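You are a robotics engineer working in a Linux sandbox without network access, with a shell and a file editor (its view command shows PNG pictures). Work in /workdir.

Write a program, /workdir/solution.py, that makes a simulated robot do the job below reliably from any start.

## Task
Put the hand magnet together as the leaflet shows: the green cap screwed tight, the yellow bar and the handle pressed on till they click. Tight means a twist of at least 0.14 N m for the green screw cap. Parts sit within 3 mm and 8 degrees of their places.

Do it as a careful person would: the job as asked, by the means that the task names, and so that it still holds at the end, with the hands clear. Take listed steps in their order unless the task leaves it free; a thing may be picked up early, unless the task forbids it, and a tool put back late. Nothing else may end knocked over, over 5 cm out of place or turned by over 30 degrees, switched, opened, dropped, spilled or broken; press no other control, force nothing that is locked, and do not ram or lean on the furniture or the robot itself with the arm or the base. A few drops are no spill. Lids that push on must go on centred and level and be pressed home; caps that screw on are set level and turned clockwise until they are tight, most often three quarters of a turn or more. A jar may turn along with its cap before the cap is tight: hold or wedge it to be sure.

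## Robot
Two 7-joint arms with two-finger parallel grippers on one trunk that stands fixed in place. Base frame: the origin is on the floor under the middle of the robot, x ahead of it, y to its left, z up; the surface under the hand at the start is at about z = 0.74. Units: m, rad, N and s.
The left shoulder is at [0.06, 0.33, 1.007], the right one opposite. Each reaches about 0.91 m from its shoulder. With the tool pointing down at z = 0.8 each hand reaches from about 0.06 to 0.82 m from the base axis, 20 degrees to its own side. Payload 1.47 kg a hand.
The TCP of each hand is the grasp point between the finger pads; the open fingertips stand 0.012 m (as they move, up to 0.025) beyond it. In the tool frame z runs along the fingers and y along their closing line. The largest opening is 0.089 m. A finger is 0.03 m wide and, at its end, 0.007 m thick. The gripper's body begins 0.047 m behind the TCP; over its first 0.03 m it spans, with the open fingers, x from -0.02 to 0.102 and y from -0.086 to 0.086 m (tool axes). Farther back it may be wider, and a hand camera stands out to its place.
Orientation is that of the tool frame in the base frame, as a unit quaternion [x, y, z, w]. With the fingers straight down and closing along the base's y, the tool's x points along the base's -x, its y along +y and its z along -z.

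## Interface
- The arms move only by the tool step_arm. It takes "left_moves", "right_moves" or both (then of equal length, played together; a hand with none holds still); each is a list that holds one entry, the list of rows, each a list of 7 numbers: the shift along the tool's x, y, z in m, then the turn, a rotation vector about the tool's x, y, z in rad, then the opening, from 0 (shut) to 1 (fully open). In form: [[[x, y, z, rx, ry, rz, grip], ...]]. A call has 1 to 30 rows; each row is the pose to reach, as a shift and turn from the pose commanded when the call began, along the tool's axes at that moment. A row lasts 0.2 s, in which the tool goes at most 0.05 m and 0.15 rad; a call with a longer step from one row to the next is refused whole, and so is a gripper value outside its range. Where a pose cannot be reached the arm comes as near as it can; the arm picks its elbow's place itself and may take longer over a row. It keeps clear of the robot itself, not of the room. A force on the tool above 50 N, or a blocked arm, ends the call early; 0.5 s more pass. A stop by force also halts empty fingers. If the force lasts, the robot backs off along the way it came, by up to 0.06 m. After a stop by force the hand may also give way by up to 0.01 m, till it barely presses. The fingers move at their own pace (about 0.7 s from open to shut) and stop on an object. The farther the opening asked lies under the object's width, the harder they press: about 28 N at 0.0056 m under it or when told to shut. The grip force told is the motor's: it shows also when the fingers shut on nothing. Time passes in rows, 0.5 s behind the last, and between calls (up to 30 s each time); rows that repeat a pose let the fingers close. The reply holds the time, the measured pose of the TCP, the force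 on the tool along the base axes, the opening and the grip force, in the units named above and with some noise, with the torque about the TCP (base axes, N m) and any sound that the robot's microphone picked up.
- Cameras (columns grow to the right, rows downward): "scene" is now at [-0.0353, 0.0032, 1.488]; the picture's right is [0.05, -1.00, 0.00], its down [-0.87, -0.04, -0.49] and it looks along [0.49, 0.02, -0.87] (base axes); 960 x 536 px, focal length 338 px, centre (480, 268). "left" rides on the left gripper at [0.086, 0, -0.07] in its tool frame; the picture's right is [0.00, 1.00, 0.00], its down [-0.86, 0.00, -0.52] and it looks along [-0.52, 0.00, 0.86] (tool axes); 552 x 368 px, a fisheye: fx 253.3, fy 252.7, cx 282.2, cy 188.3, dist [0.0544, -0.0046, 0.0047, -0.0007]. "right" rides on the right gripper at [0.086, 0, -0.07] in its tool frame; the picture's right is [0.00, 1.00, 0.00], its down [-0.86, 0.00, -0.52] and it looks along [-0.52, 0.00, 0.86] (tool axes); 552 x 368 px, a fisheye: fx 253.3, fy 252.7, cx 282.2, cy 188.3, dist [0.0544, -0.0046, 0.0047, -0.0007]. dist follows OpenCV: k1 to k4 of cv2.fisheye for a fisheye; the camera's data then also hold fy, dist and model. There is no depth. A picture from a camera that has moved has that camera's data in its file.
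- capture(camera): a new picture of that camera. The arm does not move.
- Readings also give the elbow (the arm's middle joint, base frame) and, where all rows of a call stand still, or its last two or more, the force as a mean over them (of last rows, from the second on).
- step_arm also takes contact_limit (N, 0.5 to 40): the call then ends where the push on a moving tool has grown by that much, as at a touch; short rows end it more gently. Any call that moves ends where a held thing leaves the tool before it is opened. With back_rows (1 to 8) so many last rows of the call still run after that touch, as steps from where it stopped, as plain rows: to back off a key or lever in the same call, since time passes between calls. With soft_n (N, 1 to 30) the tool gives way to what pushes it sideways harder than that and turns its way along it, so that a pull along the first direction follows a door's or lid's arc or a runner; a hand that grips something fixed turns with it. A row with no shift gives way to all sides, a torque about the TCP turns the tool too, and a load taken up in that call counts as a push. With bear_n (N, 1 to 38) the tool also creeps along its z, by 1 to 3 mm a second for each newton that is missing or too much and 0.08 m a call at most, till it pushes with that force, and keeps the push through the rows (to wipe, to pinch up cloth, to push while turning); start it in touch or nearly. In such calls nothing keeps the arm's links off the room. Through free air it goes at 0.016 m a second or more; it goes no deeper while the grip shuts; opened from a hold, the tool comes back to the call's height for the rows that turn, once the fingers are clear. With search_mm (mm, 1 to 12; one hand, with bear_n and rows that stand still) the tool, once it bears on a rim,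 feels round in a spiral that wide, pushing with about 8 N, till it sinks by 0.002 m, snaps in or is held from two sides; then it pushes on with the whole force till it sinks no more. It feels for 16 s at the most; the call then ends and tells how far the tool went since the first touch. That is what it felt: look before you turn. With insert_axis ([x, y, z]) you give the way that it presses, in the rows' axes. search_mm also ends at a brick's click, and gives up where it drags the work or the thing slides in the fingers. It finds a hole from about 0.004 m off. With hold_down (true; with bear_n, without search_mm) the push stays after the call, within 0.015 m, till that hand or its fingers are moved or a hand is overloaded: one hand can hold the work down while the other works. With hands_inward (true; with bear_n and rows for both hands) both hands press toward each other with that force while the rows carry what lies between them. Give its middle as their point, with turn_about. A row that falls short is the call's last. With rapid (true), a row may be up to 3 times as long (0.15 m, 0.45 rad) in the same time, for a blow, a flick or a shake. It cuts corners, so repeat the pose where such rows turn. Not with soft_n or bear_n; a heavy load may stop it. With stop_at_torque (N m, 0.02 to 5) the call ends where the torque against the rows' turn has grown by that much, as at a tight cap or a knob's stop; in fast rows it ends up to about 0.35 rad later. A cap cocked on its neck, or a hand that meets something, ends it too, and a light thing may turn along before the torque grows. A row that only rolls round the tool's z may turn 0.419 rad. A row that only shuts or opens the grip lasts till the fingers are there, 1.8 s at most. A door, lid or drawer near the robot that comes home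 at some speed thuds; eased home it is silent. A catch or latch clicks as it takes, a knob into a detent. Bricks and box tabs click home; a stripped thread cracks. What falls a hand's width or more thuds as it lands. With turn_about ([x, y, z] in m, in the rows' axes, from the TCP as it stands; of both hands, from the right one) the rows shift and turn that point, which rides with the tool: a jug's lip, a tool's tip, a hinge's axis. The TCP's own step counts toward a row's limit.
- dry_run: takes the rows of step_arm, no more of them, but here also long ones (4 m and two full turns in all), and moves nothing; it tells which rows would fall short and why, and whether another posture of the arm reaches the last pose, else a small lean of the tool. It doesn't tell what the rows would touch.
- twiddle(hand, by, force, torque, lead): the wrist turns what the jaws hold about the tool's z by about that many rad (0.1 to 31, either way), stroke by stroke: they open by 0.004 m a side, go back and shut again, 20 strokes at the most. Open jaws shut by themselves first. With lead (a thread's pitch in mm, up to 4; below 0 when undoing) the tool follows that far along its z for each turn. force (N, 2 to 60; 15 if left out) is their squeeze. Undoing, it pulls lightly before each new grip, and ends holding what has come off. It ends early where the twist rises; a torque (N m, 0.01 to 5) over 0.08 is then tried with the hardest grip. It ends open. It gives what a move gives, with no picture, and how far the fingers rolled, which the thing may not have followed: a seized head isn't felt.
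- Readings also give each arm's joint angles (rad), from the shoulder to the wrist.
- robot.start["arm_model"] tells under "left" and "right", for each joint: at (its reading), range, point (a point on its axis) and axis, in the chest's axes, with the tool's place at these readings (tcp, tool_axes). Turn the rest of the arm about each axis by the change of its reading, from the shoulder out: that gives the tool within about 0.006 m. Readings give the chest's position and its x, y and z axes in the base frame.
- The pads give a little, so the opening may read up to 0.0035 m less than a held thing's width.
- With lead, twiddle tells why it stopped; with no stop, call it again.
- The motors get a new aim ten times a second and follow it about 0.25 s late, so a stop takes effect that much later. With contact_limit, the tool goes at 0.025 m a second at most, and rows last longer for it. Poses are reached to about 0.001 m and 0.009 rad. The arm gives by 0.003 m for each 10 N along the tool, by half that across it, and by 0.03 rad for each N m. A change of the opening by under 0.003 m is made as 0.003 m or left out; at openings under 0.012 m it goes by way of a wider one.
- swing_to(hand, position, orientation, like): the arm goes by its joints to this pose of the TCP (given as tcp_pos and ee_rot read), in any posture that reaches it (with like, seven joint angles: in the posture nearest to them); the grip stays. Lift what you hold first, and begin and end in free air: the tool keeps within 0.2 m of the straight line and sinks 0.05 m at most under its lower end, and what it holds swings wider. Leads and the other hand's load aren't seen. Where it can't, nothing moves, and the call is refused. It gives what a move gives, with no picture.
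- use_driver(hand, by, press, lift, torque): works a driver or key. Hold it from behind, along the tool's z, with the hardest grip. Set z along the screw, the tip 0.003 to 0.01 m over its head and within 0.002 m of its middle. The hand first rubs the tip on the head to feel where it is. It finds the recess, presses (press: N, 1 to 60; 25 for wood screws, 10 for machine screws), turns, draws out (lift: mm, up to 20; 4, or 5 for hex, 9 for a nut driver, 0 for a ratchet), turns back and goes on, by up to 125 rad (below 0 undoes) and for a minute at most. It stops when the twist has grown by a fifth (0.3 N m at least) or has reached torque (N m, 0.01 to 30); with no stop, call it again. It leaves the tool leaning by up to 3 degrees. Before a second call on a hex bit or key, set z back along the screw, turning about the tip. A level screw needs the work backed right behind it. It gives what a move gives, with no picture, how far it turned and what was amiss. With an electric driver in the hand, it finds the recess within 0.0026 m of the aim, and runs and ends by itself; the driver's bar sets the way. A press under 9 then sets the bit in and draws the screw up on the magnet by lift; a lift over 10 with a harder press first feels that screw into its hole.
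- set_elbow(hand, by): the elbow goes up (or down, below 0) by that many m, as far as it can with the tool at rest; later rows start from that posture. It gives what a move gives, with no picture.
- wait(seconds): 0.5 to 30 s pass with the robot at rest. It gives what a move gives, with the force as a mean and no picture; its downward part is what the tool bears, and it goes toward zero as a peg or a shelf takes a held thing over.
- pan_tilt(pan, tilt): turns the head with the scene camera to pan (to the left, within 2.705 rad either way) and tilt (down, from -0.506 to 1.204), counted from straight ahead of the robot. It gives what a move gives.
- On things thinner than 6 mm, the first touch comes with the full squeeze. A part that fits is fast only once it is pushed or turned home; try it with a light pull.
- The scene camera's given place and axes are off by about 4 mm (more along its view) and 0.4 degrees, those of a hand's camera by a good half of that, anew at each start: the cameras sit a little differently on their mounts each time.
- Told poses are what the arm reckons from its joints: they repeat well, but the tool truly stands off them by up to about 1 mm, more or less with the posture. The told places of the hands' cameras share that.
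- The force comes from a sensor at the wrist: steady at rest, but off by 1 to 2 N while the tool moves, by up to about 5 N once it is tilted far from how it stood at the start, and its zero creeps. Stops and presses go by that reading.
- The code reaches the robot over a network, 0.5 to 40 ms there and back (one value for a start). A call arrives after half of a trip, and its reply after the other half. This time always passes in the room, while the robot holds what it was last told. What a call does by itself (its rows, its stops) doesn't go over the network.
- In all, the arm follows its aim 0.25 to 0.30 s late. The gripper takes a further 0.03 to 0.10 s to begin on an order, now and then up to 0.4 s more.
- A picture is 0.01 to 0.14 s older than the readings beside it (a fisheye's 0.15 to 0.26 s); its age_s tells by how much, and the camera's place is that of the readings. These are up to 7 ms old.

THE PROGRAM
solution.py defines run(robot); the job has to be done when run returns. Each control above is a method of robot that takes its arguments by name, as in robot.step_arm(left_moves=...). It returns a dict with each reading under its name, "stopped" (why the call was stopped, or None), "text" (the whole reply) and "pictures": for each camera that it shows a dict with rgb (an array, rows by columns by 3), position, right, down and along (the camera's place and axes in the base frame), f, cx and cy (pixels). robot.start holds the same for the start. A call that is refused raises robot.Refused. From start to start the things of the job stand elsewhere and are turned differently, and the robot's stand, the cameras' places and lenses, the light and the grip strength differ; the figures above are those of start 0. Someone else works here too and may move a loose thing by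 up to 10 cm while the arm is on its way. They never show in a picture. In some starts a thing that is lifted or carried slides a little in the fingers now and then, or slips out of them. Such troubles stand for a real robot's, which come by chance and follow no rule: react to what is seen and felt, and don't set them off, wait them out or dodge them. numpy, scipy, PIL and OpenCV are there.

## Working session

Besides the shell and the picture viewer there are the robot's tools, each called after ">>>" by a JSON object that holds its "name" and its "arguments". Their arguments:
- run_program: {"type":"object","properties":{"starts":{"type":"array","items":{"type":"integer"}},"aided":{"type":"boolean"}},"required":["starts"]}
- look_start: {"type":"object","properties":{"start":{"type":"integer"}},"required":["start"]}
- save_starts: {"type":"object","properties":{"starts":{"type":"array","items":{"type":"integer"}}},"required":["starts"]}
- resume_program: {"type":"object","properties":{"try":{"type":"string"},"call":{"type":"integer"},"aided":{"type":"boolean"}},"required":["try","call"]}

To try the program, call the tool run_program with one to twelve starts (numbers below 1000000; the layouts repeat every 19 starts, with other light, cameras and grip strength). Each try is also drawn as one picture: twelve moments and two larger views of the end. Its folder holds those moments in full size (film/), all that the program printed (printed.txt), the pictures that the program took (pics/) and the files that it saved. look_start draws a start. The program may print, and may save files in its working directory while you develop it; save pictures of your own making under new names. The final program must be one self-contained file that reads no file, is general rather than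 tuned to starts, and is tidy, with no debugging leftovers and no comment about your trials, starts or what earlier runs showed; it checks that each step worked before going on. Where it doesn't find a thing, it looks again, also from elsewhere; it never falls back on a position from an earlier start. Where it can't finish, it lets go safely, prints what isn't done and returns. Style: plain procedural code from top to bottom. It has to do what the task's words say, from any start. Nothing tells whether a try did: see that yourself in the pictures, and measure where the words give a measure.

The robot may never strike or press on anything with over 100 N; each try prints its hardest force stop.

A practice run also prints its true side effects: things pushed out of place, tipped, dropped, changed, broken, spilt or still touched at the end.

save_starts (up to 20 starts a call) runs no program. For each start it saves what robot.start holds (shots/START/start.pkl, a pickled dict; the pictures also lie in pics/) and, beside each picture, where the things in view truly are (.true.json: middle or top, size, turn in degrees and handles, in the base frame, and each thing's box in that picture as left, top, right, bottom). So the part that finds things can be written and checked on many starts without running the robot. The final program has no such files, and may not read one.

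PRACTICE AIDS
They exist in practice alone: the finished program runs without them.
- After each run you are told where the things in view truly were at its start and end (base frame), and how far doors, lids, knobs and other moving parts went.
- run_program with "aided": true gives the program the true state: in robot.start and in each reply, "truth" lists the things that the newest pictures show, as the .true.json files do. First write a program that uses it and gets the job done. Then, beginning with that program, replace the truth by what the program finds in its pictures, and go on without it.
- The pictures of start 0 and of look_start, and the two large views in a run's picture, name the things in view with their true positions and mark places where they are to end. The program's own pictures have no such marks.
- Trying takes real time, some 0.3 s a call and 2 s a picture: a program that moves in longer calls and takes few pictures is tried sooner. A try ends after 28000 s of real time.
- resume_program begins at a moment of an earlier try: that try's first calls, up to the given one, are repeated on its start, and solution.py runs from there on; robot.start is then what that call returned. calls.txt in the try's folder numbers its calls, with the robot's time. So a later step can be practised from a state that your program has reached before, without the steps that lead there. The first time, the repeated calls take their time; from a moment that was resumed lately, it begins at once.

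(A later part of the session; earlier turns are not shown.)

```bash
cd /workdir && cat src/70_job.py
```

```text
# ---------------------------------------------------------------- taking and setting parts

ORDER = ("rod", "magnet", "buffer", "spring", "cap", "bar", "handle")
AS_TAKEN = (0.0004, 0.002, 0.0004, 0.002, 0.012, 0.001)
AS_SLID = (0.003, 0.001, 0.003, 0.01, 0.1, 0.005)
AS_KNOWN = (0.0005, 0.0005, 1e-6, 1e-6, 1e-6, 1e-6)
ON_CAN = (0.003, 0.003, 0.003, 0.03, 0.03, 0.1)
SET_ON = (0.002, 0.002, 0.0005, 0.01, 0.01, 0.1)
INNER = ("magnet", "buffer", "spring")
CAP_WIDTH = 0.0527
EMPTY = 0.002
TIGHT = 0.18
MAGNET_DARK = -1.38  # the can is darker inside than this only while the magnet is uppermost

# Height of the top over the foot, width there, and how far down the fingers take it to turn it.
TOPS = dict(bar=(0.02, 0.0166, 0.008), handle=(0.114, 0.0174, 0.014))

# Offsets of the aim, toward the camera and across, for when a part meets the work.
OFFSETS = np.array([(0, 0), (0, 0), (1, 0), (-1, 0), (0, 1), (0, -1), (2, 0), (-2, 0),
                    (1.3, 1.3), (-1.3, -1.3), (-1.3, 1.3), (1.3, -1.3), (3, 0), (-3, 0)]) * 0.0011


def holding(plan):
    return -0.004 < reading(plan["side"], "opening") - plan["width"] < 0.003


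def let_go(side, width):
    """Opens the fingers a little and draws the hand back along them."""
    set_fingers(side, width + LOOSENING)
    hands[side]["load"] = []
    glide(side, backed_off(tool(side))[0], pace=0.012)


def take(name, plan):
    """Grips a part where it lies; tells whether the hand has it."""
    side = plan["side"]
    make_way(side)
    set_fingers(side, plan["opening"])
    if not (travel(side, backed_off(where[name] @ plan["grasp"])[0], plan["joints"]) and still_there(name, look(side))):
        return False
    glide(side, where[name] @ plan["grasp"], pace=0.003, contact_limit=4)
    if still_there(name, look(side)) and alike(tool(side), where[name] @ plan["grasp"], 0.004, 4):
        offset = (np.linalg.inv(where[name] @ plan["grasp"]) @ tool(side))[:3, 3]
        glide(side, tool(side) @ pose(-offset * Y))
        set_fingers(side, 0)
        forget(name, doubted=reading(side, "opening") < EMPTY)
        if holding(plan):
            plan.update(grasp=plan["grasp"] @ pose(offset * (X + Z)), taken=tool(side))
            hands[side]["load"] = placed(MODELS[name]["solids"], np.linalg.inv(plan["grasp"]))
            return True
    elif name in where:
        forget(name)
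    let_go(side, plan["opening"] - LOOSENING)
    return False


def put_down(side):
    """Lowers the hand's load till it touches, or till the hand's body nearly does, and lets go."""
    width = float(reading(side, "opening"))
    load, body = (carry(tool(side), skin(solids, 0.005))[:, 2].min()
                  for solids in (hands[side]["load"], hand_body(width) + CAMERA_BODY))
    way = max(TABLE_Z - 0.003 - load, BOARD_Z + 0.005 - body)
    glide(side, nudged(tool(side), way * Z), pace=0.002, contact_limit=3)
    let_go(side, width)


def lay_aside(name, plan):
    """Lays a held part down on a free piece of the board, or else back where it lay."""
    side = plan["side"]
    for T, joints in free_places(name, plan) + [(plan["taken"], plan["joints"])]:
        if travel(side, nudged(T, 0.025 * Z), joints) or reading(side, "opening") < EMPTY:
            break
    last_seen[name] = carry(tool(side) @ np.linalg.inv(plan["grasp"]), MODELS[name]["middle"])
    if reading(side, "opening") > EMPTY:
        put_down(side)
    hands[side]["load"] = []


def make_room(name):
    """Lays aside the nearest loose part beside one that the hand can't get at; failing that,
    it doubts what it saw."""
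    gaps = {other: distance_to(placed(MODELS[other]["solids"], where[other]))(middle_of(name)[None])[0]
            for other in ORDER if other not in (name, *fitted)}
    for other in sorted(gaps, key=gaps.get):
        plan = gaps[other] < 0.08 and plan_for(other, [], False)
        if plan:
            log_plan(other, plan)  #DEV
            if take(other, plan):
                lay_aside(other, plan)
            return
    forget(name, doubted=True)


def receiver(name):
    """The thing that a part goes on or into, and the middle of its top."""
    goal = dict(rod="can", handle="cap").get(name, "rod")
    return goal, carry(where[goal], Z * MODELS[goal]["skin"][:, 2].max())


def beside_load(name, side, T):
    """T, shifted so that the held part doesn't hide the thing that it goes on."""
    toward = unit((carry(T, EYE) - receiver(name)[1]) * (X + Y))
    for shift in (0, 0.012, 0.024, 0.036, -0.03, -0.06):
        sight = np.linspace(carry(T, EYE) + shift * toward, receiver(name)[1], 40)
        if distance_to(placed(hands[side]["load"], nudged(T, shift * toward)))(sight).min() > 0.005:
            return nudged(T, shift * toward)
    return T


def in_hand(name, plan, view):
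    """Score and pose of a held part: as the plan has it, unless a slide in the fingers fits the
    picture clearly better. A spring's coils offer edges all over, so there it takes more."""
    model, cover, T = MODELS[name], bench(), tool(plan["side"]) @ np.linalg.inv(plan["grasp"])
    axes = pose(carry(T, plan["point"]), turn_of(tool(plan["side"])))
    twist = (X if name == "handle" else Y) * min(0.3, 0.012 / model["extent"])
    kept = fit(model, T, [view], AS_TAKEN, cover, axes, (3, 2, 1.5, 1))
    finds = [(edge_score(model, kept, [view], cover), 0, kept)]
    for x, z, sign in itertools.product((0, -0.005, 0.005), (0, 0.005, 0.01), (0, -1, 1)):
        slid = axes @ pose((x, 0, z), sign * twist)
        U = fit(model, slid @ np.linalg.inv(axes) @ T, [view], AS_SLID, cover, slid)
        way = np.linalg.norm(carry(U, model["skin"]) - carry(kept, model["skin"]), axis=1).mean()
        handicap = (0.04 + 0.16 * ramp(way, 0, 0.012)) * (2.5 if name == "spring" else 1)
        finds.append((edge_score(model, U, [view], cover), handicap, U))
    score, _, U = max(finds, key=lambda find: find[0] - find[1])
    log("in hand", name, np.round([finds[0][0], score], 2), log_way(np.linalg.inv(axes) @ U @ np.linalg.inv(T) @ axes))  #DEV
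    log_part("held", name, U)  #DEV
    return score, U


def take_aim(name, plan):
    """Holds the part upright over the can and looks; where it has slid far, the plan is made anew.
    Gives the tool's pose in the part's frame and how far off the can's axis the part has to
    go, or None if it can't go on from this grip."""
    side, goal = plan["side"], receiver(name)[0]
    for _ in range(4):
        above = beside_load(name, side, on_can(HEIGHTS[name]["look"], plan["heading"]) @ plan["grasp"])
        if plan["merit"] < HOPELESS or not approach(side, above, plan["set_joints"]) or not holding(plan):
            return None
        view = look(side)
        score, T = in_hand(name, plan, view)
        if score < 0.3:
            return None
        grasp = np.linalg.inv(T) @ tool(side)
        hands[side]["load"] = placed(MODELS[name]["solids"], np.linalg.inv(grasp))
        if alike(grasp, plan["grasp"], 0.006, 5):
            cover = bench(goal) + placed(MODELS[name]["solids"], T)
            seen = fit(MODELS[goal], where[goal], [view], AS_KNOWN, cover, reaches=(3, 2, 1.5, 1))
            log_part("goal %.2f" % edge_score(MODELS[goal], seen, [view], cover), goal, seen)  #DEV
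            if edge_score(MODELS[goal], seen, [view], cover) < 0.3:
                seen = where[goal]
            return grasp, (seen - where["can"])[:3, 3] * (X + Y)
        plan.update(with_setting(name, dict(plan, grasp=grasp, merit=0)))
        log("NOTE replan%.0f" % plan["merit"])  #DEV
    return None


def set_on(name, plan):
    """Takes the held part to the can and lowers it into place; tells whether it went on."""
    side, heights = plan["side"], HEIGHTS[name]
    for ahead, across in OFFSETS:
        aim = take_aim(name, plan)
        if aim is None:
            return False
        (grasp, aside), low = aim, release_height(name, dict(plan, grasp=aim[0]))
        centred = on_can(0, plan["heading"]) @ grasp
        sideways = unit(np.cross(Z, carry(centred, EYE) - on_can(0)[:3, 3]))
        shift = aside + ahead * np.cross(sideways, Z) + across * sideways
        free = (glide(side, nudged(centred, shift + heights["look"] * Z))
                and glide(side, nudged(centred, shift + (heights["entry"] + 0.015) * Z), 0.005, contact_limit=4)
                and glide(side, nudged(centred, shift + max(low, heights["on"] - 0.012) * Z), 0.0015, contact_limit=3))
        foot = (tool(side) @ np.linalg.inv(grasp))[2, 3]
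        log("thread", name, ahead, across, "foot %.4f low %.4f" % (foot, low))  #DEV
        if not holding(plan):
            return False
        if foot < heights["on"]:
            if free:
                glide(side, nudged(centred, shift * (name not in INNER) + low * Z), 0.002, contact_limit=3)
            return True
        glide(side, nudged(centred, shift + heights["look"] * Z), 0.015)
    return False


def colour_at(view, colour, points):
    return np.median(sample(view["colours"][colour], project(view, points)[None]))


def seated(name, plan):
    """Looks at the can from above; tells whether the part has come to its seat there."""
    side, seat = plan["side"], on_can(HEIGHTS[name]["seat"], plan["heading"])
    make_way(side)
    set_fingers(side, 0.066)
    go_to(side, wound_back(side, on_can(0.98 if name == "handle" else 0.92) @ DOWN, 4.5 * (name == "cap")))
    view = look(side)
    score, T = refit(name, seat, [view], ON_CAN)
    log_part("sitting %.2f" % score, name, T)  #DEV
    there = score > (0.3 if name == "rod" else 0.42) and alike(T, seat, 0.011, 20)
    if name in ("magnet", "buffer"):
        shaft = where["rod"][:3, 3] + np.outer((0.04, 0.045, 0.05, 0.055), Z)
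        mouth = carry(where["can"], skin([disc(61, 62, 14, 12)], 0.004))
        there = (colour_at(view, "brightness", mouth) < MAGNET_DARK) == (name == "magnet")
        log("ring", name, colour_at(view, "yellow", shaft), colour_at(view, "yellow", mouth), colour_at(view, "brightness", mouth))  #DEV
        if colour_at(view, "yellow", shaft) < 0.3:
            where[name] = refit(name, on_can(BOARD_Z + 0.064), [view], ON_CAN)[1]
            return False
    if there:
        where[name] = seat if name in INNER else pose((*T[:2, 3], seat[2, 3]), turn_of(T) * Z)
        if name in ("rod", "cap", *INNER):
            where["rod"] = fit(MODELS["rod"], where["rod"], [view], UPRIGHT, bench("rod"))
    return there


def bear(side, force, shift=(0, 0, 0)):
    """Pushes along the fingers with this force, and keeps pushing after the call."""
    return send(side, [[*(shift @ tool(side)[:3, :3]), 0, 0, 0]] * 8, bear_n=force)


def roll(side, angle, pace, **options):
    count = int(np.ceil(abs(angle) / pace))
    return send(side, np.outer(np.arange(1, count + 1) / count, [0, 0, 0, 0, 0, angle]), **options)


def over_cap(side):
    """Looks at the cap from above; gives its pose and the tool's pose for a stroke on it."""
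    above = wound_back(side, where["cap"] @ pose(Z * 0.06) @ DOWN, 4.5)
    set_fingers(side, CAP_WIDTH + 0.014)
    go_to(side, above)
    score, cap = refit("cap", where["cap"], [look(side)], ON_CAN)
    log_part("over %.2f" % score, "cap", cap)  #DEV
    where["cap"] = pose((*cap[:2, 3], HEIGHTS["cap"]["seat"]))
    return cap, pose(cap[:3, 3] + Z * (0.0045 + tip_reach(CAP_WIDTH)), turn_of(above))


def cap_stroke(side, grip):
    """Turns the cap clockwise, bearing down so that the can can't turn along; tells whether it got tight."""
    glide(side, grip, pace=0.004, contact_limit=4)
    set_fingers(side, 0)
    rest, twist, turn = reading(side, "wrist_torque")[2], 0, 0
    bear(side, 30)
    while twist < TIGHT and turn < 4.4:
        left = TIGHT + 0.05 - (reading(side, "wrist_torque")[2] - rest)
        free = roll(side, 1.5, 0.1, bear_n=30, stop_at_torque=float(max(0.02, left)))
        twist, turn = reading(side, "wrist_torque")[2] - rest if free else TIGHT, turn + 1.5
    bear(side, 1)
    set_fingers(side, CAP_WIDTH + 0.014)
    return twist >= TIGHT


def screw_cap(side):
    """Screws the cap down; tells whether it is tight, level and at its seat."""
    cap, grip = over_cap(side)
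    for _ in range(8):
        if not cap_stroke(side, grip):
            roll(side, -4.5, 0.4)
            grip[2, 3] = max(grip[2, 3] - 0.0014, HEIGHTS["cap"]["seat"] + 0.0045 + tip_reach(CAP_WIDTH))
            continue
        cap, grip = over_cap(side)
        if cap[2, 3] < HEIGHTS["cap"]["seat"] + 0.002 and cap[2, 2] > np.cos(np.radians(4)):
            return True
    return False


def turn_straight(name, side):
    """Turns the loosely set bar or handle along the board; tells whether it stands so."""
    top, width, depth = TOPS[name]
    for _ in range(4):
        heading = np.degrees(np.arctan2(where[name][1, 0], where[name][0, 0]))
        wrong = (final_heading() - heading + 90) % 180 - 90
        log("heading", name, wrong)  #DEV
        if abs(wrong) < 2.5:
            return True
        grips = np.array([where[name] @ pose(Z * (top - depth + tip_reach(width))) @ turned(Z, flip) @ DOWN
                          for flip in (0, 180)])
        grip = grips[abs(postures(side, grips @ turned(Z, -wrong / 2))[0][:, 6]).argmin()]
        set_fingers(side, width + 0.02)
        go_to(side, nudged(grip, 0.03 * Z))
        seen = refit(name, where[name], [look(side)], SET_ON)[1]
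        log_part("to turn", name, seen)  #DEV
        turn = np.degrees(turn_of(seen @ np.linalg.inv(where[name]))[2])
        grip = nudged(grip, (seen - where[name])[:3, 3] * (X + Y)) @ turned(Z, -turn)
        glide(side, grip, pace=0.003, contact_limit=3)
        set_fingers(side, width - 0.002)
        glide(side, grip @ turned(Z, turn - wrong))
        let_go(side, width + 0.012)
        seen = refit(name, nudged(seen, 0, Z * np.radians(wrong - turn)), [look(side)], SET_ON)[1]
        log_part("turned", name, seen)  #DEV
        where[name] = pose((*seen[:2, 3], HEIGHTS[name]["seat"]), turn_of(seen) * Z)
    return False


def press_home(name, side):
    """Presses on the bar or handle with shut fingers, harder and harder; tells whether it snapped."""
    set_fingers(side, 0)
    presses = np.array([where[name] @ pose(Z * (TOPS[name][0] + tip_reach(0))) @ turned(Z, flip) @ DOWN
                        for flip in (0, 180)])
    press = presses[np.argmax(presses[:, :3, 0] @ tool(side)[:3, 0])]
    if not approach(side, nudged(press, 0.015 * Z)):
        return False
    glide(side, nudged(press, -0.006 * Z), pace=0.0015, contact_limit=2)
    touch, snaps = tool(side)[:3, 3], link["snaps"]
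    for force in (10, 17, 24, 31, 38, 38):
        if link["snaps"] == snaps:
            bear(side, force, (touch - tool(side)[:3, 3] + 0.00015 * reading(side, "force")) * (X + Y))
    if link["snaps"] == snaps:
        send(side, np.outer((1, 2, 3, 3, 3), [0, 0, 0.001, 0, 0, 0]))
    glide(side, nudged(tool(side), 0.055 * Z), pace=0.005)
    return link["snaps"] > snaps


def click_on(name, side):
    """Sets the bar or handle straight and presses it home, looking afresh if it doesn't snap."""
    for _ in range(3):
        if turn_straight(name, side) and press_home(name, side):
            return True
        set_fingers(side, 0.05)
        seen = refit(name, where[name], [look(side)], SET_ON)[1]
        log_part("unsnapped", name, seen)  #DEV
        where[name] = pose((*seen[:2, 3], HEIGHTS[name]["seat"]), turn_of(seen) * Z)
    return False


def deliver(name, plan):
    """Brings a held part to its seat, or else lays it aside; tells whether it is seated.
    A part that slips out is sought on the bench first, and then on the can."""
    side = plan["side"]
    if "heading" in plan and set_on(name, plan):
        last_seen[name] = on_can(0)[:3, 3]
        let_go(side, plan["width"])
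        return seated(name, plan)
    if reading(side, "opening") > EMPTY:
        lay_aside(name, plan)
        return False
    hands[side]["load"], last_seen[name] = [], tool(side)[:3, 3]
    log("LOST", name, tool(side)[:3, 3])  #DEV
    search_from(last_seen[name])
    return name not in where and "heading" in plan and seated(name, plan)


def put_on(name):
    """Gets a part from the bench onto the can; gives the hand that did it. Where it lies
    too awkwardly for that, it is first laid elsewhere."""
    failed = []
    for _ in range(15):
        find_missing()
        plan = plan_for(name, failed, True) or plan_for(name, failed, False)
        log_plan(name, plan)  #DEV
        if plan is None:
            make_room(name)
            continue
        grip = where[name] @ plan["grasp"]
        if not take(name, plan):
            failed.append(grip)
        elif deliver(name, plan):
            fitted.append(name)
            return plan["side"]
    raise RuntimeError(f"the {name} could not be put on")


def start_up(robot):
    link.update(robot=robot, reply=robot.start, snaps=0)
    for state in (where, fitted, last_seen, doubts):
        state.clear()
    for side, sign in (("left", 1), ("right", -1)):
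        hands[side] = dict(model=robot.start["arm_model"][side], sign=sign, aim=told_tool(side), load=[],
                           chest=frame(*robot.start["chest axes"], robot.start["chest position"]),
                           width=float(reading(side, "opening")), fix=np.eye(4), drift=np.eye(4))


def fit_part(name):
    side = put_on(name)
    if name == "cap" and not screw_cap(side):
        raise RuntimeError("the cap did not get tight")
    if name in ("bar", "handle") and not click_on(name, side):
        raise RuntimeError(f"the {name} did not click")


def run(robot):
    start_up(robot)
    to_do = list(ORDER)
    try:
        if not restore(robot):  #DEV
            search_views(survey_board())  #UNDENT
        to_do = [name for name in ORDER if name not in fitted]  #DEV
        while to_do:
            checkpoint(to_do[0])  #DEV
            fit_part(to_do[0])
            to_do.pop(0)
    except (RuntimeError, robot.Refused) as trouble:
        print(f"Not done: {', '.join(to_do)} ({trouble}).")
        log_trouble()  #DEV
    for side in hands:
        if hands[side]["load"]:
            put_down(side)
        park(side)
    log_end()  #DEV
```

```bash
cd /workdir && cat src/60_planning.py src/50_looking.py
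```

```text
# ---------------------------------------------------------------- planning how to take and set a part

ALL_ROUND = range(0, 360, 15)

# Where a part may be gripped: a frame on it, its width there, and the headings of the closing line.
HOLDS = dict(
    rod=[(pose(Z * height), 0.0076, ALL_ROUND) for height in (0.094, 0.082, 0.07)],
    magnet=[(pose(Z * 0.0062), 0.0378, ALL_ROUND)],
    buffer=[(pose(Z * 0.0048), 0.028, ALL_ROUND)],
    spring=[(pose(Z * 0.024), 0.0152, ALL_ROUND), (pose(Z * 0.017), 0.0152, ALL_ROUND),
            (pose(Z * 0.0167) @ turned(X, 90), 0.033, (0, 180))],
    cap=[(pose(Z * 0.0095), 0.0527, ALL_ROUND), (pose(Z * 0.001), 0.059, ALL_ROUND)],
    bar=[(pose(Z * 0.015), 0.0413, (90, 270)), (pose(Z * 0.015), 0.0166, (0, 180)),
         (pose(Z * 0.0103) @ turned(X, 90), 0.0195, (0, 180))],
    handle=[(pose(Z * 0.1053) @ turned(Y, 90), 0.0174, range(0, 360, 10))])

# Heights of a part's foot over the board: where it is looked at before it goes on, where it can
# first meet the work, under which it is surely on, how low it is taken at most, and where it ends.
HEIGHTS = {name: dict(zip(("look", "entry", "on", "lowest", "seat"), BOARD_Z + np.array(mm) / 1e3))
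           for name, mm in dict(rod=(88, 64, 52, 3, 6), magnet=(150, 110, 90, 56, 8.5),
                                buffer=(142, 110, 90, 56, 20.5), spring=(132, 110, 90, 40, 29.5),
                                cap=(178, 110, 67, 56, 54), bar=(132, 110, 105.5, 97, 101),
                                handle=(135, 71, 63, 52, 56)).items()}
TIPPING = dict(bar=72, cap=-138)  # degrees by which a part that lies upside down must be tipped
STAND_OFF = 0.045
LOOSENING = 0.008
HOPELESS = -50


def merit_of(plan):
    return plan["merit"]


def upside_down(T):
    return T[2, 2] < -0.5


def on_can(height, heading=0):
    """The upright pose on the can's axis at this height."""
    return pose((*where["can"][:2, 3], height)) @ turned(Z, heading)


def deepen(name, tools, width, opening):
    """How deep the hold can lie between the pads for each tool pose; below 0 where they don't fit."""
    near = [solid for solid in bench(name) if distance_to([solid])(tools[:1, :3, 3])[0] < 0.08]
    ground = distance_to([solid for solid in near if solid.get("ground")] + TRUNK)
    things = distance_to([solid for solid in near if not solid.get("ground")] + TRUNK)
    own = distance_to(placed(MODELS[name]["solids"], where[name]))
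    shut, wide = (skin(fingers(w), 0.005) - Z * tip_reach(width) for w in (width, opening))
    depth = np.full(len(tools), 0.012)
    for _ in range(5):
        inner, outer = (carry(tools, points) + (depth[:, None] * tools[:, :3, 2])[:, None] for points in (shut, wide))
        lack = -np.min([ground(inner).min(1) - 0.0012, ground(outer).min(1) - 0.0012, own(outer).min(1) - 0.0015,
                        own(inner).min(1) + 0.0008, things(outer).min(1) - 0.003], 0)
        depth -= np.maximum(lack, 0) / -tools[:, 2, 2]
    return np.where(lack < 0.0004, depth, -1)


def grasps(name):
    """The ways in which the fingers fit round a part as it lies, each with its merit for taking
    the part and its fitness for setting it on: from above, in the camera's sight. A cap that lies
    upside down is best taken at a slant, which leaves the hand more way to tip it."""
    T, found = where[name], []
    for rank, (hold, width, headings) in enumerate(HOLDS[name]):
        tools = np.array([T @ hold @ turned(Z, heading) @ turned(Y, lean) @ DOWN
                          for heading in headings for lean in range(-180, 180, 15)])
        tools = tools[(tools[:, 2, 2] < (-0.4 if upside_down(T) else -0.5)) & (abs(tools[:, 2, 1]) < 0.65)]
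        if not len(tools):
            continue
        slants = 4 * tools[:, 2, 2] + upside_down(T) * (20 * (1 - tools[:, 2, 0]) if name == "cap" else 3 * rank)
        best = np.argsort(slants + 1.5 * tools[:, :3, 2] @ T[:3, 2])[:80]
        tools, slants = tools[best], slants[best]
        sights = clear_sight(name, carry(tools, EYE - np.outer((0.015, 0.015 + STAND_OFF), Z))).min(1)
        for spare, aside in itertools.product((0.016, 0.008), (0, -0.008, 0.008, -0.012, 0.012)):
            shifted = tools @ pose(X * aside)
            depths = deepen(name, shifted, width, width + spare)
            merits = 3 * ramp(depths, 0, 0.007) - slants + 80 * spare - (aside / 0.011) ** 2 + 5 * sights
            for U, merit, depth in zip(shifted, merits, depths):
                grasp = np.linalg.inv(T) @ U @ pose(Z * (depth - tip_reach(width)))
                unfit = (grasp[2, 2] > 0.3 or (name != "handle" and abs(grasp[2, 1]) > 0.5)
                         or (name == "rod" and grasp[2, 0] > 0.1) or (name == "cap" and rank > 0))
                fitness = 3 * ramp(unit(carry(grasp, EYE))[2], 0, 0.5) - 1.5 * grasp[2, 2] - 0.25 * rank - 100 * unfit
                if depth > 0.001:
                    found.append(dict(merit=merit, fitness=fitness, grasp=grasp, point=hold[:3, 3],
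                                      width=width, opening=width + spare))
    return found


def release_height(name, plan):
    """How low a part can be taken before the opened hand comes near the can or the board."""
    points = carry(plan["grasp"], hand_skin(plan["width"] + LOOSENING))
    distance = distance_to(bench(*[part for part in HOLDS if part not in fitted]))
    for height in HEIGHTS[name]["lowest"] + np.arange(0, 0.06, 0.0015):
        if distance(carry(on_can(height, plan.get("heading", 0)), points)).min() > 0.002:
            break
    return height


def room_and_ease(side, tools, widths, solids, solids_for_fingers):
    """For rows of tool poses that are passed in turn: the joints for the first, and a merit
    from the room round hand and arm and the ease of the posture, very low where it won't do."""
    distance = distance_to(solids)
    finger_distance = distance_to([solid for solid in solids_for_fingers if not solid.get("ground")])
    tips = np.array([skin(fingers(width), 0.006) for width in widths])
    body = np.array([skin(hand_body(width) + CAMERA_BODY, 0.015) for width in widths])
    (joints, cost), gap = postures(side, tools[:, 0]), np.ones(len(tools))
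    for goals in tools.transpose(1, 0, 2, 3):
        reached, awkward = reach_for(side, goals, joints)
        cost = np.maximum(cost, awkward + 1e3 * (abs(reached - joints)[:, :6].max(1) > 1))
        gap = np.min([gap, finger_distance(carry(goals, tips)).min(1), distance(carry(goals, body)).min(1) - 0.003,
                      arm_clearance(side, reached, distance) / 2], 0)
    return joints, 2 * ramp(gap, 0, 0.012) - 0.3 * cost - 100 * (gap < 0.002)


def backed_off(T):
    return [T @ pose(-Z * back) for back in (STAND_OFF, STAND_OFF / 2, 0)]


def final_heading():
    """Bar and handle end up along the board's length."""
    return np.degrees(turn_of(where["board"])[2]) + 90


def with_setting(name, plan):
    """The plan with the best heading from which to set the part on the can."""
    heights, headings = HEIGHTS[name], final_heading() + np.array(ALL_ROUND)
    low = max(release_height(name, plan), heights["seat"])
    tools = np.array([[on_can(heights["look"], heading) @ plan["grasp"],
                       *backed_off(on_can(low, heading) @ plan["grasp"])] for heading in headings])
    joints, merit = room_and_ease(plan["side"], tools, [plan["width"] + LOOSENING],
                                  obstacles(name), obstacles(name, "can", *fitted))
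    merit += (name in ("bar", "handle")) * abs(np.cos(np.radians(ALL_ROUND)))
    best = merit.argmax()
    return dict(plan, heading=headings[best], set_joints=joints[best],
                merit=plan["merit"] + merit[best] - 100 * (low > heights["on"]) - 15 * (low - heights["seat"]))


def plan_for(name, failed, setting):
    """The best way to take a part, unlike the tool poses that failed, with the way to set it on
    the can if asked; or None."""
    options = [dict(plan, merit=plan["merit"] + setting * plan["fitness"]
                    - 2 * sum(alike(where[name] @ plan["grasp"], T, 0.008, 25) for T in failed))
               for plan in grasps(name)]
    options = sorted((plan for plan in options if plan["merit"] > HOPELESS), key=merit_of, reverse=True)
    for start in range(0, min(len(options), 300), 50):
        batch, plans = options[start:start + 50], []
        tools = np.array([backed_off(where[name] @ plan["grasp"]) for plan in batch])
        openings = [plan["opening"] for plan in batch]
        for side in hands:
            joints, merits = room_and_ease(side, tools, openings, obstacles(), obstacles(name))
            takes = [dict(plan, side=side, joints=angles, merit=plan["merit"] + merit)
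                     for plan, angles, merit in zip(batch, joints, merits) if merit > HOPELESS]
            plans += [with_setting(name, plan) if setting else plan for plan in sorted(takes, key=merit_of)[-3:]]
        if plans and max(map(merit_of, plans)) > HOPELESS:
            return max(plans, key=merit_of)
    return None


def free_places(name, plan):
    """The best tool poses, with their joints, for laying a held part on a free piece of the board:
    a quarter turn round from how it lay, and tipped so that it falls over if it lay upside down."""
    taken, headings = plan["taken"], (90, -90)
    if upside_down(taken @ np.linalg.inv(plan["grasp"])):
        lean = np.degrees(np.arcsin(taken[2, 0]))
        taken, headings = taken @ turned(Y, np.clip(lean + TIPPING.get(name, 0), -80, 75) - lean), range(0, 360, 45)
    load = carry(np.linalg.inv(plan["grasp"]), MODELS[name]["skin"])
    spots = carry(where["board"], grid(np.linspace(-0.06, 0.06, 5), np.linspace(-0.2, 0.2, 15), 0)).reshape(-1, 3)
    tools = []
    for heading in headings:
        T = turned(Z, heading) @ taken
        points, body = carry(T, load), carry(T, skin(hand_body(plan["opening"]) + CAMERA_BODY, 0.015))
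        foot = (points.min(0) + points.max(0)) / 2 * (X + Y) + min(points[:, 2].min(), body[:, 2].min() - 0.007) * Z
        tools += [pose(spot - foot) @ T for spot in spots]
    tools = np.array(tools)
    loads = carry(tools, load)
    room = distance_to(bench()[2:])(loads - (loads[..., 2].min(1) - BOARD_Z)[:, None, None] * Z).min(1)
    joints, merit = room_and_ease(plan["side"], np.array([backed_off(T) for T in tools]), [plan["opening"]],
                                  obstacles(), obstacles())
    merit += 6 * ramp(room, 0, 0.04) - 100 * (room < 0.003)
    return [(tools[k], joints[k]) for k in np.argsort(-merit)[:8] if merit[k] > HOPELESS]
# ---------------------------------------------------------------- looking

UPRIGHT = (0.003, 0.003, 1e-6, 1e-6, 1e-6, 1e-6)
RESTING = (0.01, 0.01, 0.0005, 0.003, 0.003, 0.2)
BENCH_SPOTS = grid(np.arange(-0.24, 0.13, 0.004), np.arange(-0.46, 0.46, 0.004), -0.004)
LOOKOUTS = [(-0.05, 0.15), (-0.05, -0.15), (-0.12, 0), (-0.08, 0.33), (-0.08, -0.33), (0.03, 0)]
EASIEST_FIRST = ("cap", "handle", "rod", "bar", "magnet", "buffer", "spring")

last_seen = {}  # by name, where a part that is now missing was last
doubts = []     # names and places of finds that a closer look did not bear out


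def take_picture(side):
    command("wait", seconds=0.5)
    picture = link["robot"].capture(camera=side)["pictures"][side]
    return picture, told_tool(side), float(reading(side, "opening"))


def registered(side, shot):
    """The view of a hand's picture, set right by the board in it; corrects the tool's pose too."""
    view, board = make_view(*shot, hands[side]["fix"]), where["board"]
    cover = bench("board")[1:] + placed(hands[side]["load"], shot[1])
    seen = fit(MODELS["board"], board, [view], (0.001,) * 3 + (0.003,) * 3, cover)
    hands[side]["drift"] = board @ np.linalg.inv(seen)
    view["pose"] = hands[side]["drift"] @ view["pose"]
    add_colours(view, board)
    log_view(side, shot, view, cover)  #DEV
    return view


def look(side):
    return registered(side, take_picture(side))


def turn_and_look(side, spot):
    """Four pictures, a quarter turn apart, from as nearly over a spot as the hand has room to turn."""
    spot = carry(where["board"], carry(np.linalg.inv(where["board"]), spot).clip((-0.14, -0.4, 0), (0.04, 0.4, 0)))
    make_way(side)
    set_fingers(side, 0.02)
    T = wound_back(side, pose((*spot[:2], 0.99 if "handle" in fitted else 0.93)) @ DOWN, 1.5 * np.pi)
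    if not travel(side, T):
        return []
    shots = [take_picture(side)]
    for quarter in (90, 180, 270):
        glide(side, T @ turned(Z, quarter))
        shots.append(take_picture(side))
    return shots


def find_board():
    for side in hands:
        park(side)
    for pan, tilt in ((0, 1.0), (0.3, 0.85), (-0.3, 0.85), (0, 1.2)):
        command("pan_tilt", pan=pan, tilt=tilt)
        view = make_view(link["robot"].capture(camera="scene")["pictures"]["scene"])
        board = board_in(view)
        if edge_score(MODELS["board"], board, [view]) > 0.35:
            return board
    raise RuntimeError("the work board is not in sight")


def survey_board():
    """Finds board and can, calibrates both hands' cameras on them, and gives the views taken."""
    where["board"] = find_board()
    views = []
    for (side, hand), lookout in zip(hands.items(), LOOKOUTS):
        shots = turn_and_look(side, carry(where["board"], np.array([*lookout, 0])))
        if not shots:
            raise RuntimeError(f"the {side} hand could not get over the board")
        board, hand["fix"] = calibrate(where["board"], [make_view(*shot) for shot in shots], tool(side)[:3, 3])
        if not views:
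            where["board"] = pose((*board[:2, 3], BOARD_Z), turn_of(board) * Z)
        views += [registered(side, shot) for shot in shots]
    where["can"] = fit(MODELS["can"], where["board"] @ CAN_SEAT, views, UPRIGHT, bench("can"))
    return views


def tidied(name, T):
    """A part's pose, set level where it is so within the fit's error. A round part gets a level x axis."""
    model = MODELS[name]
    T = T @ pose(model["middle"])
    if name in ("magnet", "buffer", "spring") and T[2, 2] < 0:
        T = T @ turned(X, 180)
    if model["round"]:
        T = T @ pose(turn=Z * np.arctan2(-T[2, 0], T[2, 1]))
    up = T[2, :3]
    level = unit(up * (abs(up) > 0.003 / model["extent"]))
    return T @ pose(turn=turn_between(level, up)) @ pose(-model["middle"])


def refit(name, T, views, slack):
    """Score and pose of a part that is expected at T, within a slack along the base axes."""
    model, cover = MODELS[name], bench(name)
    T = fit(model, T, views, slack, cover, pose(carry(T, model["middle"])), (6, 4, 3, 2, 1.5, 1))
    return edge_score(model, T, views, cover), T


def missing():
    return [name for name in EASIEST_FIRST if name not in where]


def search_views(views, leniency=0.0):
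    """Looks in these views for the parts whose places are not known."""
    for name in missing():
        places = [place for doubted, place in doubts if doubted == name]
        ruled_out = [box((-15, -15, -3), (15, 15, 3), T=pose(place)) for place in places
                     if sum(np.linalg.norm(place - other) < 0.01 for other in places) > 1]
        score, T = search(MODELS[name], views, carry(where["board"], BENCH_SPOTS), bench() + ruled_out)
        if score > (0.6 if name in ("magnet", "buffer") else 0.45) - leniency:
            T = tidied(name, T)
            near = [view for view, _ in best_layers(colour_layers(MODELS[name], views, bench()), T[:3, 3])]
            where[name] = refit(name, T, near, (0.003, 0.003, 0.003, 1e-6, 1e-6, 0.03))[1]
        log_part("search %.2f" % score, name, where.get(name, T))  #DEV


def search_from(spot, leniency=0.0):
    side = "left" if spot[1] > 0 else "right"
    views = [registered(side, shot) for shot in turn_and_look(side, spot)]
    if views:
        search_views(views, leniency)


def middle_of(name):
    return carry(where[name], MODELS[name]["middle"])


def forget(name, doubted=False):
    last_seen[name] = middle_of(name)
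    del where[name]
    if doubted:
        doubts.append((name, last_seen[name]))


def find_missing():
    """Looks from one place after another for parts that are not where they were last seen. What
    shows only far off is looked at again from over it."""
    spots = [last_seen[name] for name in missing() if name in last_seen]
    spots += [carry(where["board"], np.array([*lookout, 0])) for lookout in LOOKOUTS]
    for leniency in (0, 0.15):
        for spot in spots:
            sought = missing()
            if not sought:
                return
            search_from(spot, leniency)
            for name in sought:
                if name in where and np.linalg.norm((middle_of(name) - spot)[:2]) > 0.13 and not leniency:
                    forget(name)
                    search_from(last_seen[name])
        doubts.clear()
    if missing():
        raise RuntimeError(f"the {missing()[0]} is nowhere to be seen")


def clear_sight(name, eyes):
    """How clear (0 to 1) the sight of a part is from each of these places."""
    lines = middle_of(name) + (eyes[..., None, :] - middle_of(name)) * np.linspace(0.25, 1, 50)[:, None]
    return ramp(distance_to(bench(name, "board"))(lines).min(-1), 0.002, 0.015)


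def still_there(name, view):
    """Tells whether a part lies where it was last seen, as far as the view shows. Forgets it if
    not, and likewise its neighbours."""
    eye = view["pose"][:3, 3]
    for other in [other for other in EASIEST_FIRST if other in where and other not in (name, *fitted)]:
        model, T = MODELS[other], where[other]
        plain = len(in_sight(view, model, T, bench(other))[0]) > 0.3 * len(model["edges"])
        if plain and clear_sight(other, eye) > 0.5 and np.linalg.norm(T[:3, 3] - eye) < 0.25:
            log("neighbour", other, "%.2f" % refit(other, T, [view], RESTING)[0])  #DEV
            if refit(other, T, [view], RESTING)[0] < 0.2:
                forget(other, doubted=True)
    if clear_sight(name, eye) == 0:
        log("NOTE hidden")  #DEV
        return True
    score, T = refit(name, where[name], [view], RESTING)
    log_part("there %.2f" % score, name, T)  #DEV
    if score > 0.3 and alike(T, where[name], 0.006, 8):
        where[name] = T
    else:
        forget(name, doubted=score < 0.3)
    return name in where
```

```bash
cd /workdir && ls runs | tail -40; ls runs/029_start75; cat runs/029_start75/printed.txt; cat runs/029_start75/calls.txt | head -20
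```

```text
025_start48
026_start48
027_start57
027_start58
027_start59
027_start60
027_start61
027_start62
027_start63
027_start64
027_start65
027_start66
027_start67
027_start68
028_start38
028_start48
028_start49
028_start50
028_start51
028_start53
028_start54
028_start56
029_start69
029_start70
029_start71
029_start72
029_start73
029_start74
029_start75
029_start76
029_start77
029_start78
029_start79
029_start80
030_start75
030_start76
030_start79
031_start79
032_start79
033_start79
calls.txt
film
film.png
pics
printed.txt
solution.py
1 2.8 s swing_to
2 4.3 s swing_to
3 5.9 s swing_to
4 7.0 s pan_tilt
5 7.0 s capture
6 8.8 s step_arm
7 12.3 s swing_to
8 15.7 s swing_to
9 16.7 s step_arm
10 17.7 s wait
11 17.7 s capture
12 20.9 s step_arm
13 21.9 s wait
14 21.9 s capture
15 25.1 s step_arm
16 26.1 s wait
17 26.1 s capture
18 29.3 s step_arm
19 30.3 s wait
20 30.3 s capture
```

```bash
cd /workdir && awk '{d=$2-p; p=$2; printf "%s:%s:%.1f  ", $1, substr($4,1,5), d; if (NR%10==0) print ""}' runs/029_start75/calls.txt | tail -32; ls runs/029_start75/pics | tail -40
```

```text
51:wait:1.0  52:captu:0.0  53:step_:8.3  54:swing:2.9  55:step_:0.7  56:wait:1.0  57:captu:0.0  58:step_:4.0  59:wait:1.0  60:captu:0.0  
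61:step_:0.9  62:step_:1.4  63:step_:1.5  64:swing:2.1  65:step_:1.6  66:wait:1.0  67:captu:0.0  68:step_:1.7  69:step_:0.9  70:step_:5.8  
71:step_:4.3  72:step_:1.1  73:step_:1.4  74:step_:1.4  75:swing:1.2  76:wait:1.1  77:captu:0.0  78:step_:4.1  79:swing:1.6  80:step_:1.3  
81:wait:1.0  82:captu:0.0  83:step_:3.8  84:wait:1.0  85:captu:0.0  86:step_:1.0  87:step_:1.7  88:step_:1.7  89:swing:1.5  90:wait:1.0  
91:captu:0.0  92:step_:1.5  93:step_:1.7  94:step_:6.6  95:step_:2.2  96:step_:1.1  97:step_:1.4  98:step_:1.2  99:step_:1.0  100:swing:0.9  
101:wait:1.0  102:captu:0.0  103:swing:3.9  104:swing:2.1  105:step_:1.1  106:swing:3.0  107:swing:2.7  108:step_:2.2  109:wait:1.0  110:captu:0.0  
111:step_:3.9  112:wait:1.0  113:captu:0.0  114:step_:0.9  115:step_:1.4  116:step_:1.7  117:swing:1.9  118:step_:1.6  119:wait:1.0  120:captu:0.0  
121:step_:1.4  122:step_:1.3  123:step_:6.6  124:step_:2.0  125:step_:1.1  126:step_:1.4  127:step_:1.4  128:step_:1.0  129:swing:0.8  130:wait:1.0  
131:captu:0.0  132:swing:6.6  133:swing:2.1  134:step_:1.8  135:swing:1.8  136:swing:2.3  137:step_:2.0  138:wait:1.0  139:captu:0.0  140:step_:4.0  
141:wait:1.0  142:captu:0.0  143:step_:1.0  144:step_:1.1  145:step_:1.7  146:swing:2.3  147:step_:0.8  148:wait:1.0  149:captu:0.0  150:step_:1.6  
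151:step_:0.9  152:step_:6.6  153:step_:3.0  154:step_:1.2  155:step_:1.3  156:step_:1.4  157:step_:1.8  158:swing:1.2  159:wait:1.0  160:captu:0.0  
161:step_:3.9  162:swing:1.4  163:step_:1.4  164:wait:1.0  165:captu:0.1  166:step_:3.7  167:wait:1.0  168:captu:0.0  169:step_:0.9  170:step_:0.9  
171:step_:1.8  172:swing:2.2  173:wait:1.0  174:captu:0.0  175:step_:2.4  176:step_:2.8  177:step_:6.3  178:step_:1.2  179:step_:1.3  180:step_:1.2  
181:step_:1.2  182:swing:3.2  183:wait:1.0  184:captu:0.0  185:step_:1.2  186:swing:0.9  187:step_:1.0  188:wait:1.0  189:captu:0.0  190:step_:2.3  
191:step_:1.4  192:step_:2.1  193:step_:4.4  194:step_:3.6  195:step_:3.6  196:step_:2.2  197:step_:1.2  198:step_:3.0  199:step_:0.9  200:step_:1.4  
201:step_:2.2  202:step_:3.5  203:step_:3.6  204:step_:3.6  205:step_:2.1  206:step_:1.6  207:step_:3.0  208:step_:0.9  209:step_:1.8  210:step_:2.1  
211:step_:3.8  212:step_:3.6  213:step_:2.2  214:step_:2.2  215:step_:1.1  216:step_:1.4  217:swing:2.9  218:swing:2.8  219:step_:0.9  220:wait:1.1  
221:captu:0.0  222:step_:2.2  223:step_:1.1  224:swing:2.7  225:swing:2.6  226:step_:1.4  227:wait:1.0  228:captu:0.0  229:step_:3.7  230:wait:1.0  
231:captu:0.0  232:step_:0.9  233:step_:1.2  234:step_:2.5  235:swing:2.0  236:step_:1.4  237:step_:3.6  238:step_:1.2  239:step_:1.3  240:step_:1.2  
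241:step_:1.6  242:swing:2.2  243:swing:2.3  244:wait:1.0  245:captu:0.0  246:step_:3.2  247:wait:1.0  248:captu:0.0  249:step_:3.2  250:wait:1.0  
251:captu:0.0  252:step_:3.2  253:wait:1.0  254:captu:0.0  255:step_:6.6  256:swing:2.1  257:swing:2.5  258:step_:1.4  259:wait:1.0  260:captu:0.0  
261:step_:3.7  262:wait:1.0  263:captu:0.0  264:step_:0.9  265:step_:1.7  266:step_:1.8  267:swing:1.8  268:swing:1.7  269:step_:0.8  270:wait:1.0  
271:captu:0.0  272:step_:1.4  273:step_:0.9  274:step_:4.2  275:step_:1.2  276:step_:1.4  277:step_:1.1  278:step_:1.2  279:swing:2.6  280:swing:1.7  
281:wait:1.0  282:captu:0.0  283:step_:1.3  284:step_:0.9  285:swing:0.9  286:step_:0.7  287:wait:1.0  288:captu:0.0  289:step_:2.7  290:step_:1.6  
291:step_:2.4  292:step_:1.1  293:step_:1.4  294:wait:1.0  295:captu:0.0  296:step_:1.5  297:step_:0.8  298:step_:2.8  299:step_:2.2  300:step_:2.2  
301:step_:2.1  302:step_:3.0  303:swing:5.2  304:swing:2.2  305:step_:2.2  306:swing:2.8  307:swing:2.5  308:step_:1.4  309:wait:1.0  310:captu:0.0  
311:step_:3.7  312:wait:1.1  313:captu:0.0  314:step_:0.9  315:step_:1.5  316:step_:2.1  317:swing:1.8  318:swing:1.8  319:swing:1.8  320:step_:0.8  
321:wait:1.0  322:captu:0.0  323:step_:1.8  324:step_:2.6  325:step_:3.4  326:step_:1.5  327:step_:0.8  328:wait:1.0  329:captu:0.0  330:step_:1.8  
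331:step_:2.6  332:step_:3.5  333:step_:1.6  334:step_:0.7  335:wait:1.0  336:captu:0.0  337:step_:1.9  338:step_:2.6  339:step_:5.0  340:step_:1.2  
341:step_:1.4  342:step_:1.3  343:step_:1.5  344:swing:1.9  345:swing:1.8  346:swing:1.8  347:wait:1.0  348:captu:0.0  349:step_:1.5  350:swing:3.0  
351:step_:0.7  352:wait:1.0  353:captu:0.1  354:step_:2.7  355:step_:1.1  356:step_:2.2  357:step_:1.2  358:step_:1.3  359:wait:1.1  360:captu:0.0  
361:step_:1.5  362:step_:0.9  363:step_:2.9  364:step_:2.1  365:step_:2.2  366:step_:2.2  367:step_:2.9  368:swing:2.7  369:swing:2.4  263_left.json
263_left.png
266_left.json
266_left.png
281_left.json
281_left.png
284_left.json
284_left.png
287_left.json
287_left.png
290_left.json
290_left.png
297_left.json
297_left.png
300_left.json
300_left.png
308_left.json
308_left.png
320_left.json
320_left.png
326_left.json
326_left.png
333_left.json
333_left.png
350_right.json
350_right.png
353_right.json
353_right.png
362_right.json
362_right.png
370_right.json
370_right.png
377_right.json
377_right.png
390_right.json
390_right.png
395_right.json
395_right.png
402_right.json
402_right.png
```

```bash
cd /workdir && cat > solution.py <<'EOF'
def run(robot):
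    print(robot.start["stopped"])
    print(robot.start["text"][:1500])
EOF
```

```text
(no output)
```

>>> {"name": "resume_program", "arguments": {"try": "029_start75", "call": 237}}

```text
start 75: the program ran to its end; ended at 439 s after 0 calls; force stops 1, the hardest at 50 N; side effects: hm bar is still touched; picture: runs/034_start75/film.png
truly, at the start (base frame, m): brass pull rod middle [0.335, 0.286, 0.801], turned 19.0 degrees; ring magnet middle [0.327, 0.143, 0.755], turned 86.0 degrees; buffer ring middle [0.256, 0.174, 0.744], turned 109.0 degrees; return spring middle [0.452, 0.003, 0.765], turned 20.0 degrees; green screw cap middle [0.278, 0.027, 0.754], turned -85.0 degrees; yellow release bar middle [0.446, -0.145, 0.757], turned 45.0 degrees; bow handle middle [0.452, -0.065, 0.769], turned 172.0 degrees; magnet can middle [0.44, 0.08, 0.782], turned -90.0 degrees; magnet work board middle [0.41, 0.08, 0.754], turned -90.0 degrees; hand magnet leaflet middle [0.736, 0.095, 0.873], turned -97.0 degrees
truly, at the end (base frame, m): brass pull rod middle [0.441, 0.079, 0.807], turned 26.0 degrees; ring magnet middle [0.44, 0.079, 0.764], turned 105.0 degrees; buffer ring middle [0.441, 0.08, 0.774], turned 74.0 degrees; return spring middle [0.44, 0.079, 0.795], turned 113.0 degrees; green screw cap middle [0.441, 0.079, 0.811], turned -93.0 degrees; yellow release bar middle [0.349, 0.276, 0.757], turned 134.0 degrees; bow handle middle [0.453, -0.066, 0.769], turned 172.0 degrees; magnet work board middle [0.411, 0.079, 0.754], turned -90.0 degrees; magnet can middle [0.441, 0.079, 0.782], turned -90.0 degrees; hand magnet leaflet middle [0.736, 0.095, 0.873], turned -97.0 degrees; bright steel tab middle [0.575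, -0.489, 0.764], turned -90.0 degrees; rusty reject tab middle [0.575, -0.453, 0.764], turned -90.0 degrees
stopped in row 16 (left hand): the force on the tool changed by as much as was asked; the commanded pose now lies on the row's line, as far along as the tool got
clock: 438.9
left_tcp_pos: [0.3517, 0.2724, 0.7823]
left_ee_rot: [0.888, -0.382, -0.237, -0.1]
left_force: [-0.7, 0.2, 0.3]
left_wrist_torque: [-0.04, -0.08, -0.01]
left_opening: 0.02
left_finger_force: 28.3
left_joint angles: [0.36, 0.155, -0.016, 2.454, -0.26, 1.023, -0.278]
left_elbow: [0.1509, 0.297, 1.2878]
right_tcp_pos: [0.2237, -0.5491, 1.0192]
right_ee_rot: [0.707, 0.707, 0.002, 0.001]
right_force: [0.0, -0.2, -0.4]
right_wrist_torque: [0.03, 0.01, 0.01]
right_opening: 0.066
right_finger_force: 0.1
right_joint angles: [-0.473, -0.771, -0.337, 2.494, -0.232, 1.393, -2.25]
right_elbow: [-0.0981, -0.2679, 1.2509]
left joints allow a turn about the tool's z of: [2.793, -3.316]
chest position: [-0.0001, -0.0, 1.007]
chest axes: [[1.0, 0.0, 0.0], [0.0, 1.0, 0.0], [0.0, 0.0, 1.0]]
head pan, tilt: [0.0, 1.002]
stops so far: 1, the hardest at 50 N
stopped in row 16 (left hand): the force on the tool changed by as much as was asked; the commanded pose now lies on the row's line, as far along as the tool got
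```

>>> {"name": "resume_program", "arguments": {"try": "029_start75", "call": 193}}

```text
start 75: the program ran to its end; ended at 349 s after 0 calls; force stops 1, the hardest at 50 N; side effects: hm cap is still touched; picture: runs/035_start75/film.png
truly, at the start (base frame, m): brass pull rod middle [0.335, 0.286, 0.801], turned 19.0 degrees; ring magnet middle [0.327, 0.143, 0.755], turned 86.0 degrees; buffer ring middle [0.256, 0.174, 0.744], turned 109.0 degrees; return spring middle [0.452, 0.003, 0.765], turned 20.0 degrees; green screw cap middle [0.278, 0.027, 0.754], turned -85.0 degrees; yellow release bar middle [0.446, -0.145, 0.757], turned 45.0 degrees; bow handle middle [0.452, -0.065, 0.769], turned 172.0 degrees; magnet can middle [0.44, 0.08, 0.782], turned -90.0 degrees; magnet work board middle [0.41, 0.08, 0.754], turned -90.0 degrees; hand magnet leaflet middle [0.736, 0.095, 0.873], turned -97.0 degrees
truly, at the end (base frame, m): brass pull rod middle [0.441, 0.08, 0.807], turned 25.0 degrees; ring magnet middle [0.44, 0.08, 0.764], turned 104.0 degrees; buffer ring middle [0.44, 0.081, 0.774], turned 73.0 degrees; return spring middle [0.44, 0.08, 0.795], turned 112.0 degrees; green screw cap middle [0.441, 0.08, 0.814], turned -171.0 degrees; yellow release bar middle [0.446, -0.145, 0.757], turned 45.0 degrees; bow handle middle [0.452, -0.065, 0.769], turned 172.0 degrees; magnet can middle [0.441, 0.08, 0.782], turned -91.0 degrees; magnet work board middle [0.41, 0.08, 0.754], turned -90.0 degrees; hand magnet leaflet middle [0.736, 0.095, 0.873], turned -97.0 degrees; bright steel tab middle [0.575, -0.489, 0.764], turned -90.0 degrees; rusty reject tab middle [0.575, -0.453, 0.764], turned -90.0 degrees
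None
clock: 349.3
left_tcp_pos: [0.4382, 0.0786, 0.8307]
left_ee_rot: [0.996, 0.084, -0.001, -0.003]
left_force: [-14.1, 9.4, 30.1]
left_wrist_torque: [0.27, 0.35, 0.07]
left_opening: 0.0529
left_finger_force: 28.3
left_joint angles: [0.48, 0.162, 0.108, 2.274, -0.03, 0.712, 0.775]
left_elbow: [0.1449, 0.279, 1.2878]
right_tcp_pos: [0.2229, -0.549, 1.0194]
right_ee_rot: [0.707, 0.707, 0.002, 0.001]
right_force: [0.0, 0.0, -0.3]
right_wrist_torque: [0.01, 0.0, 0.0]
right_opening: 0.066
right_finger_force: 0.1
right_joint angles: [-0.475, -0.771, -0.335, 2.494, -0.232, 1.393, -2.25]
right_elbow: [-0.0981, -0.2679, 1.2519]
left joints allow a turn about the tool's z of: [4.538, -2.269]
chest position: [-0.0008, 0.0002, 1.007]
chest axes: [[1.0, 0.0, 0.0008], [0.0, 1.0, -0.0002], [-0.0008, 0.0002, 1.0]]
head pan, tilt: [0.0, 1.002]
stops so far: 1, the hardest at 50 N
```

>>> {"name": "resume_program", "arguments": {"try": "029_start75", "call": 192}}

```text
start 75: the program ran to its end; ended at 345 s after 0 calls; force stops 1, the hardest at 50 N; side effects: hm cap is still touched; picture: runs/036_start75/film.png
truly, at the start (base frame, m): brass pull rod middle [0.335, 0.286, 0.801], turned 19.0 degrees; ring magnet middle [0.327, 0.143, 0.755], turned 86.0 degrees; buffer ring middle [0.256, 0.174, 0.744], turned 109.0 degrees; return spring middle [0.452, 0.003, 0.765], turned 20.0 degrees; green screw cap middle [0.278, 0.027, 0.754], turned -85.0 degrees; yellow release bar middle [0.446, -0.145, 0.757], turned 45.0 degrees; bow handle middle [0.452, -0.065, 0.769], turned 172.0 degrees; magnet can middle [0.44, 0.08, 0.782], turned -90.0 degrees; magnet work board middle [0.41, 0.08, 0.754], turned -90.0 degrees; hand magnet leaflet middle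 [0.736, 0.095, 0.873], turned -97.0 degrees
truly, at the end (base frame, m): brass pull rod middle [0.44, 0.08, 0.807], turned 26.0 degrees; ring magnet middle [0.439, 0.08, 0.764], turned 105.0 degrees; buffer ring middle [0.44, 0.081, 0.774], turned 74.0 degrees; return spring middle [0.439, 0.08, 0.795], turned 113.0 degrees; green screw cap middle [0.441, 0.08, 0.815], turned -85.0 degrees; yellow release bar middle [0.446, -0.144, 0.757], turned 45.0 degrees; bow handle middle [0.452, -0.065, 0.769], turned 172.0 degrees; magnet can middle [0.44, 0.08, 0.782], turned -90.0 degrees; magnet work board middle [0.41, 0.08, 0.754], turned -90.0 degrees; hand magnet leaflet middle [0.736, 0.095, 0.873], turned -97.0 degrees; bright steel tab middle [0.575, -0.489, 0.764], turned -90.0 degrees; rusty reject tab middle [0.575, -0.453, 0.764], turned -90.0 degrees
None
clock: 344.9
left_tcp_pos: [0.4404, 0.0766, 0.8311]
left_ee_rot: [0.673, 0.74, -0.001, 0.0]
left_force: [-8.3, 5.2, 29.9]
left_mean force: [-6.89, 4.39, 23.84]
left_wrist_torque: [0.23, 0.41, 0.02]
left_opening: 0.0529
left_finger_force: 27.4
left_joint angles: [0.644, 0.168, -0.058, 2.265, 0.016, 0.712, 2.239]
left_elbow: [0.1421, 0.2721, 1.287]
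right_tcp_pos: [0.2229, -0.5492, 1.0193]
right_ee_rot: [0.707, 0.707, 0.002, 0.0]
right_force: [-0.1, -0.2, -0.4]
right_mean force: [0.07, -0.13, -0.4]
right_wrist_torque: [0.03, -0.01, 0.0]
right_opening: 0.066
right_finger_force: 0.0
right_joint angles: [-0.475, -0.771, -0.335, 2.494, -0.232, 1.393, -2.25]
right_elbow: [-0.0979, -0.268, 1.2519]
left joints allow a turn about the tool's z of: [5.934, -0.873]
chest position: [-0.0006, -0.0002, 1.0069]
chest axes: [[1.0, 0.0, 0.0006], [0.0, 1.0, 0.0], [-0.0006, 0.0, 1.0]]
head pan, tilt: [0.0, 1.002]
stops so far: 1, the hardest at 50 N
```

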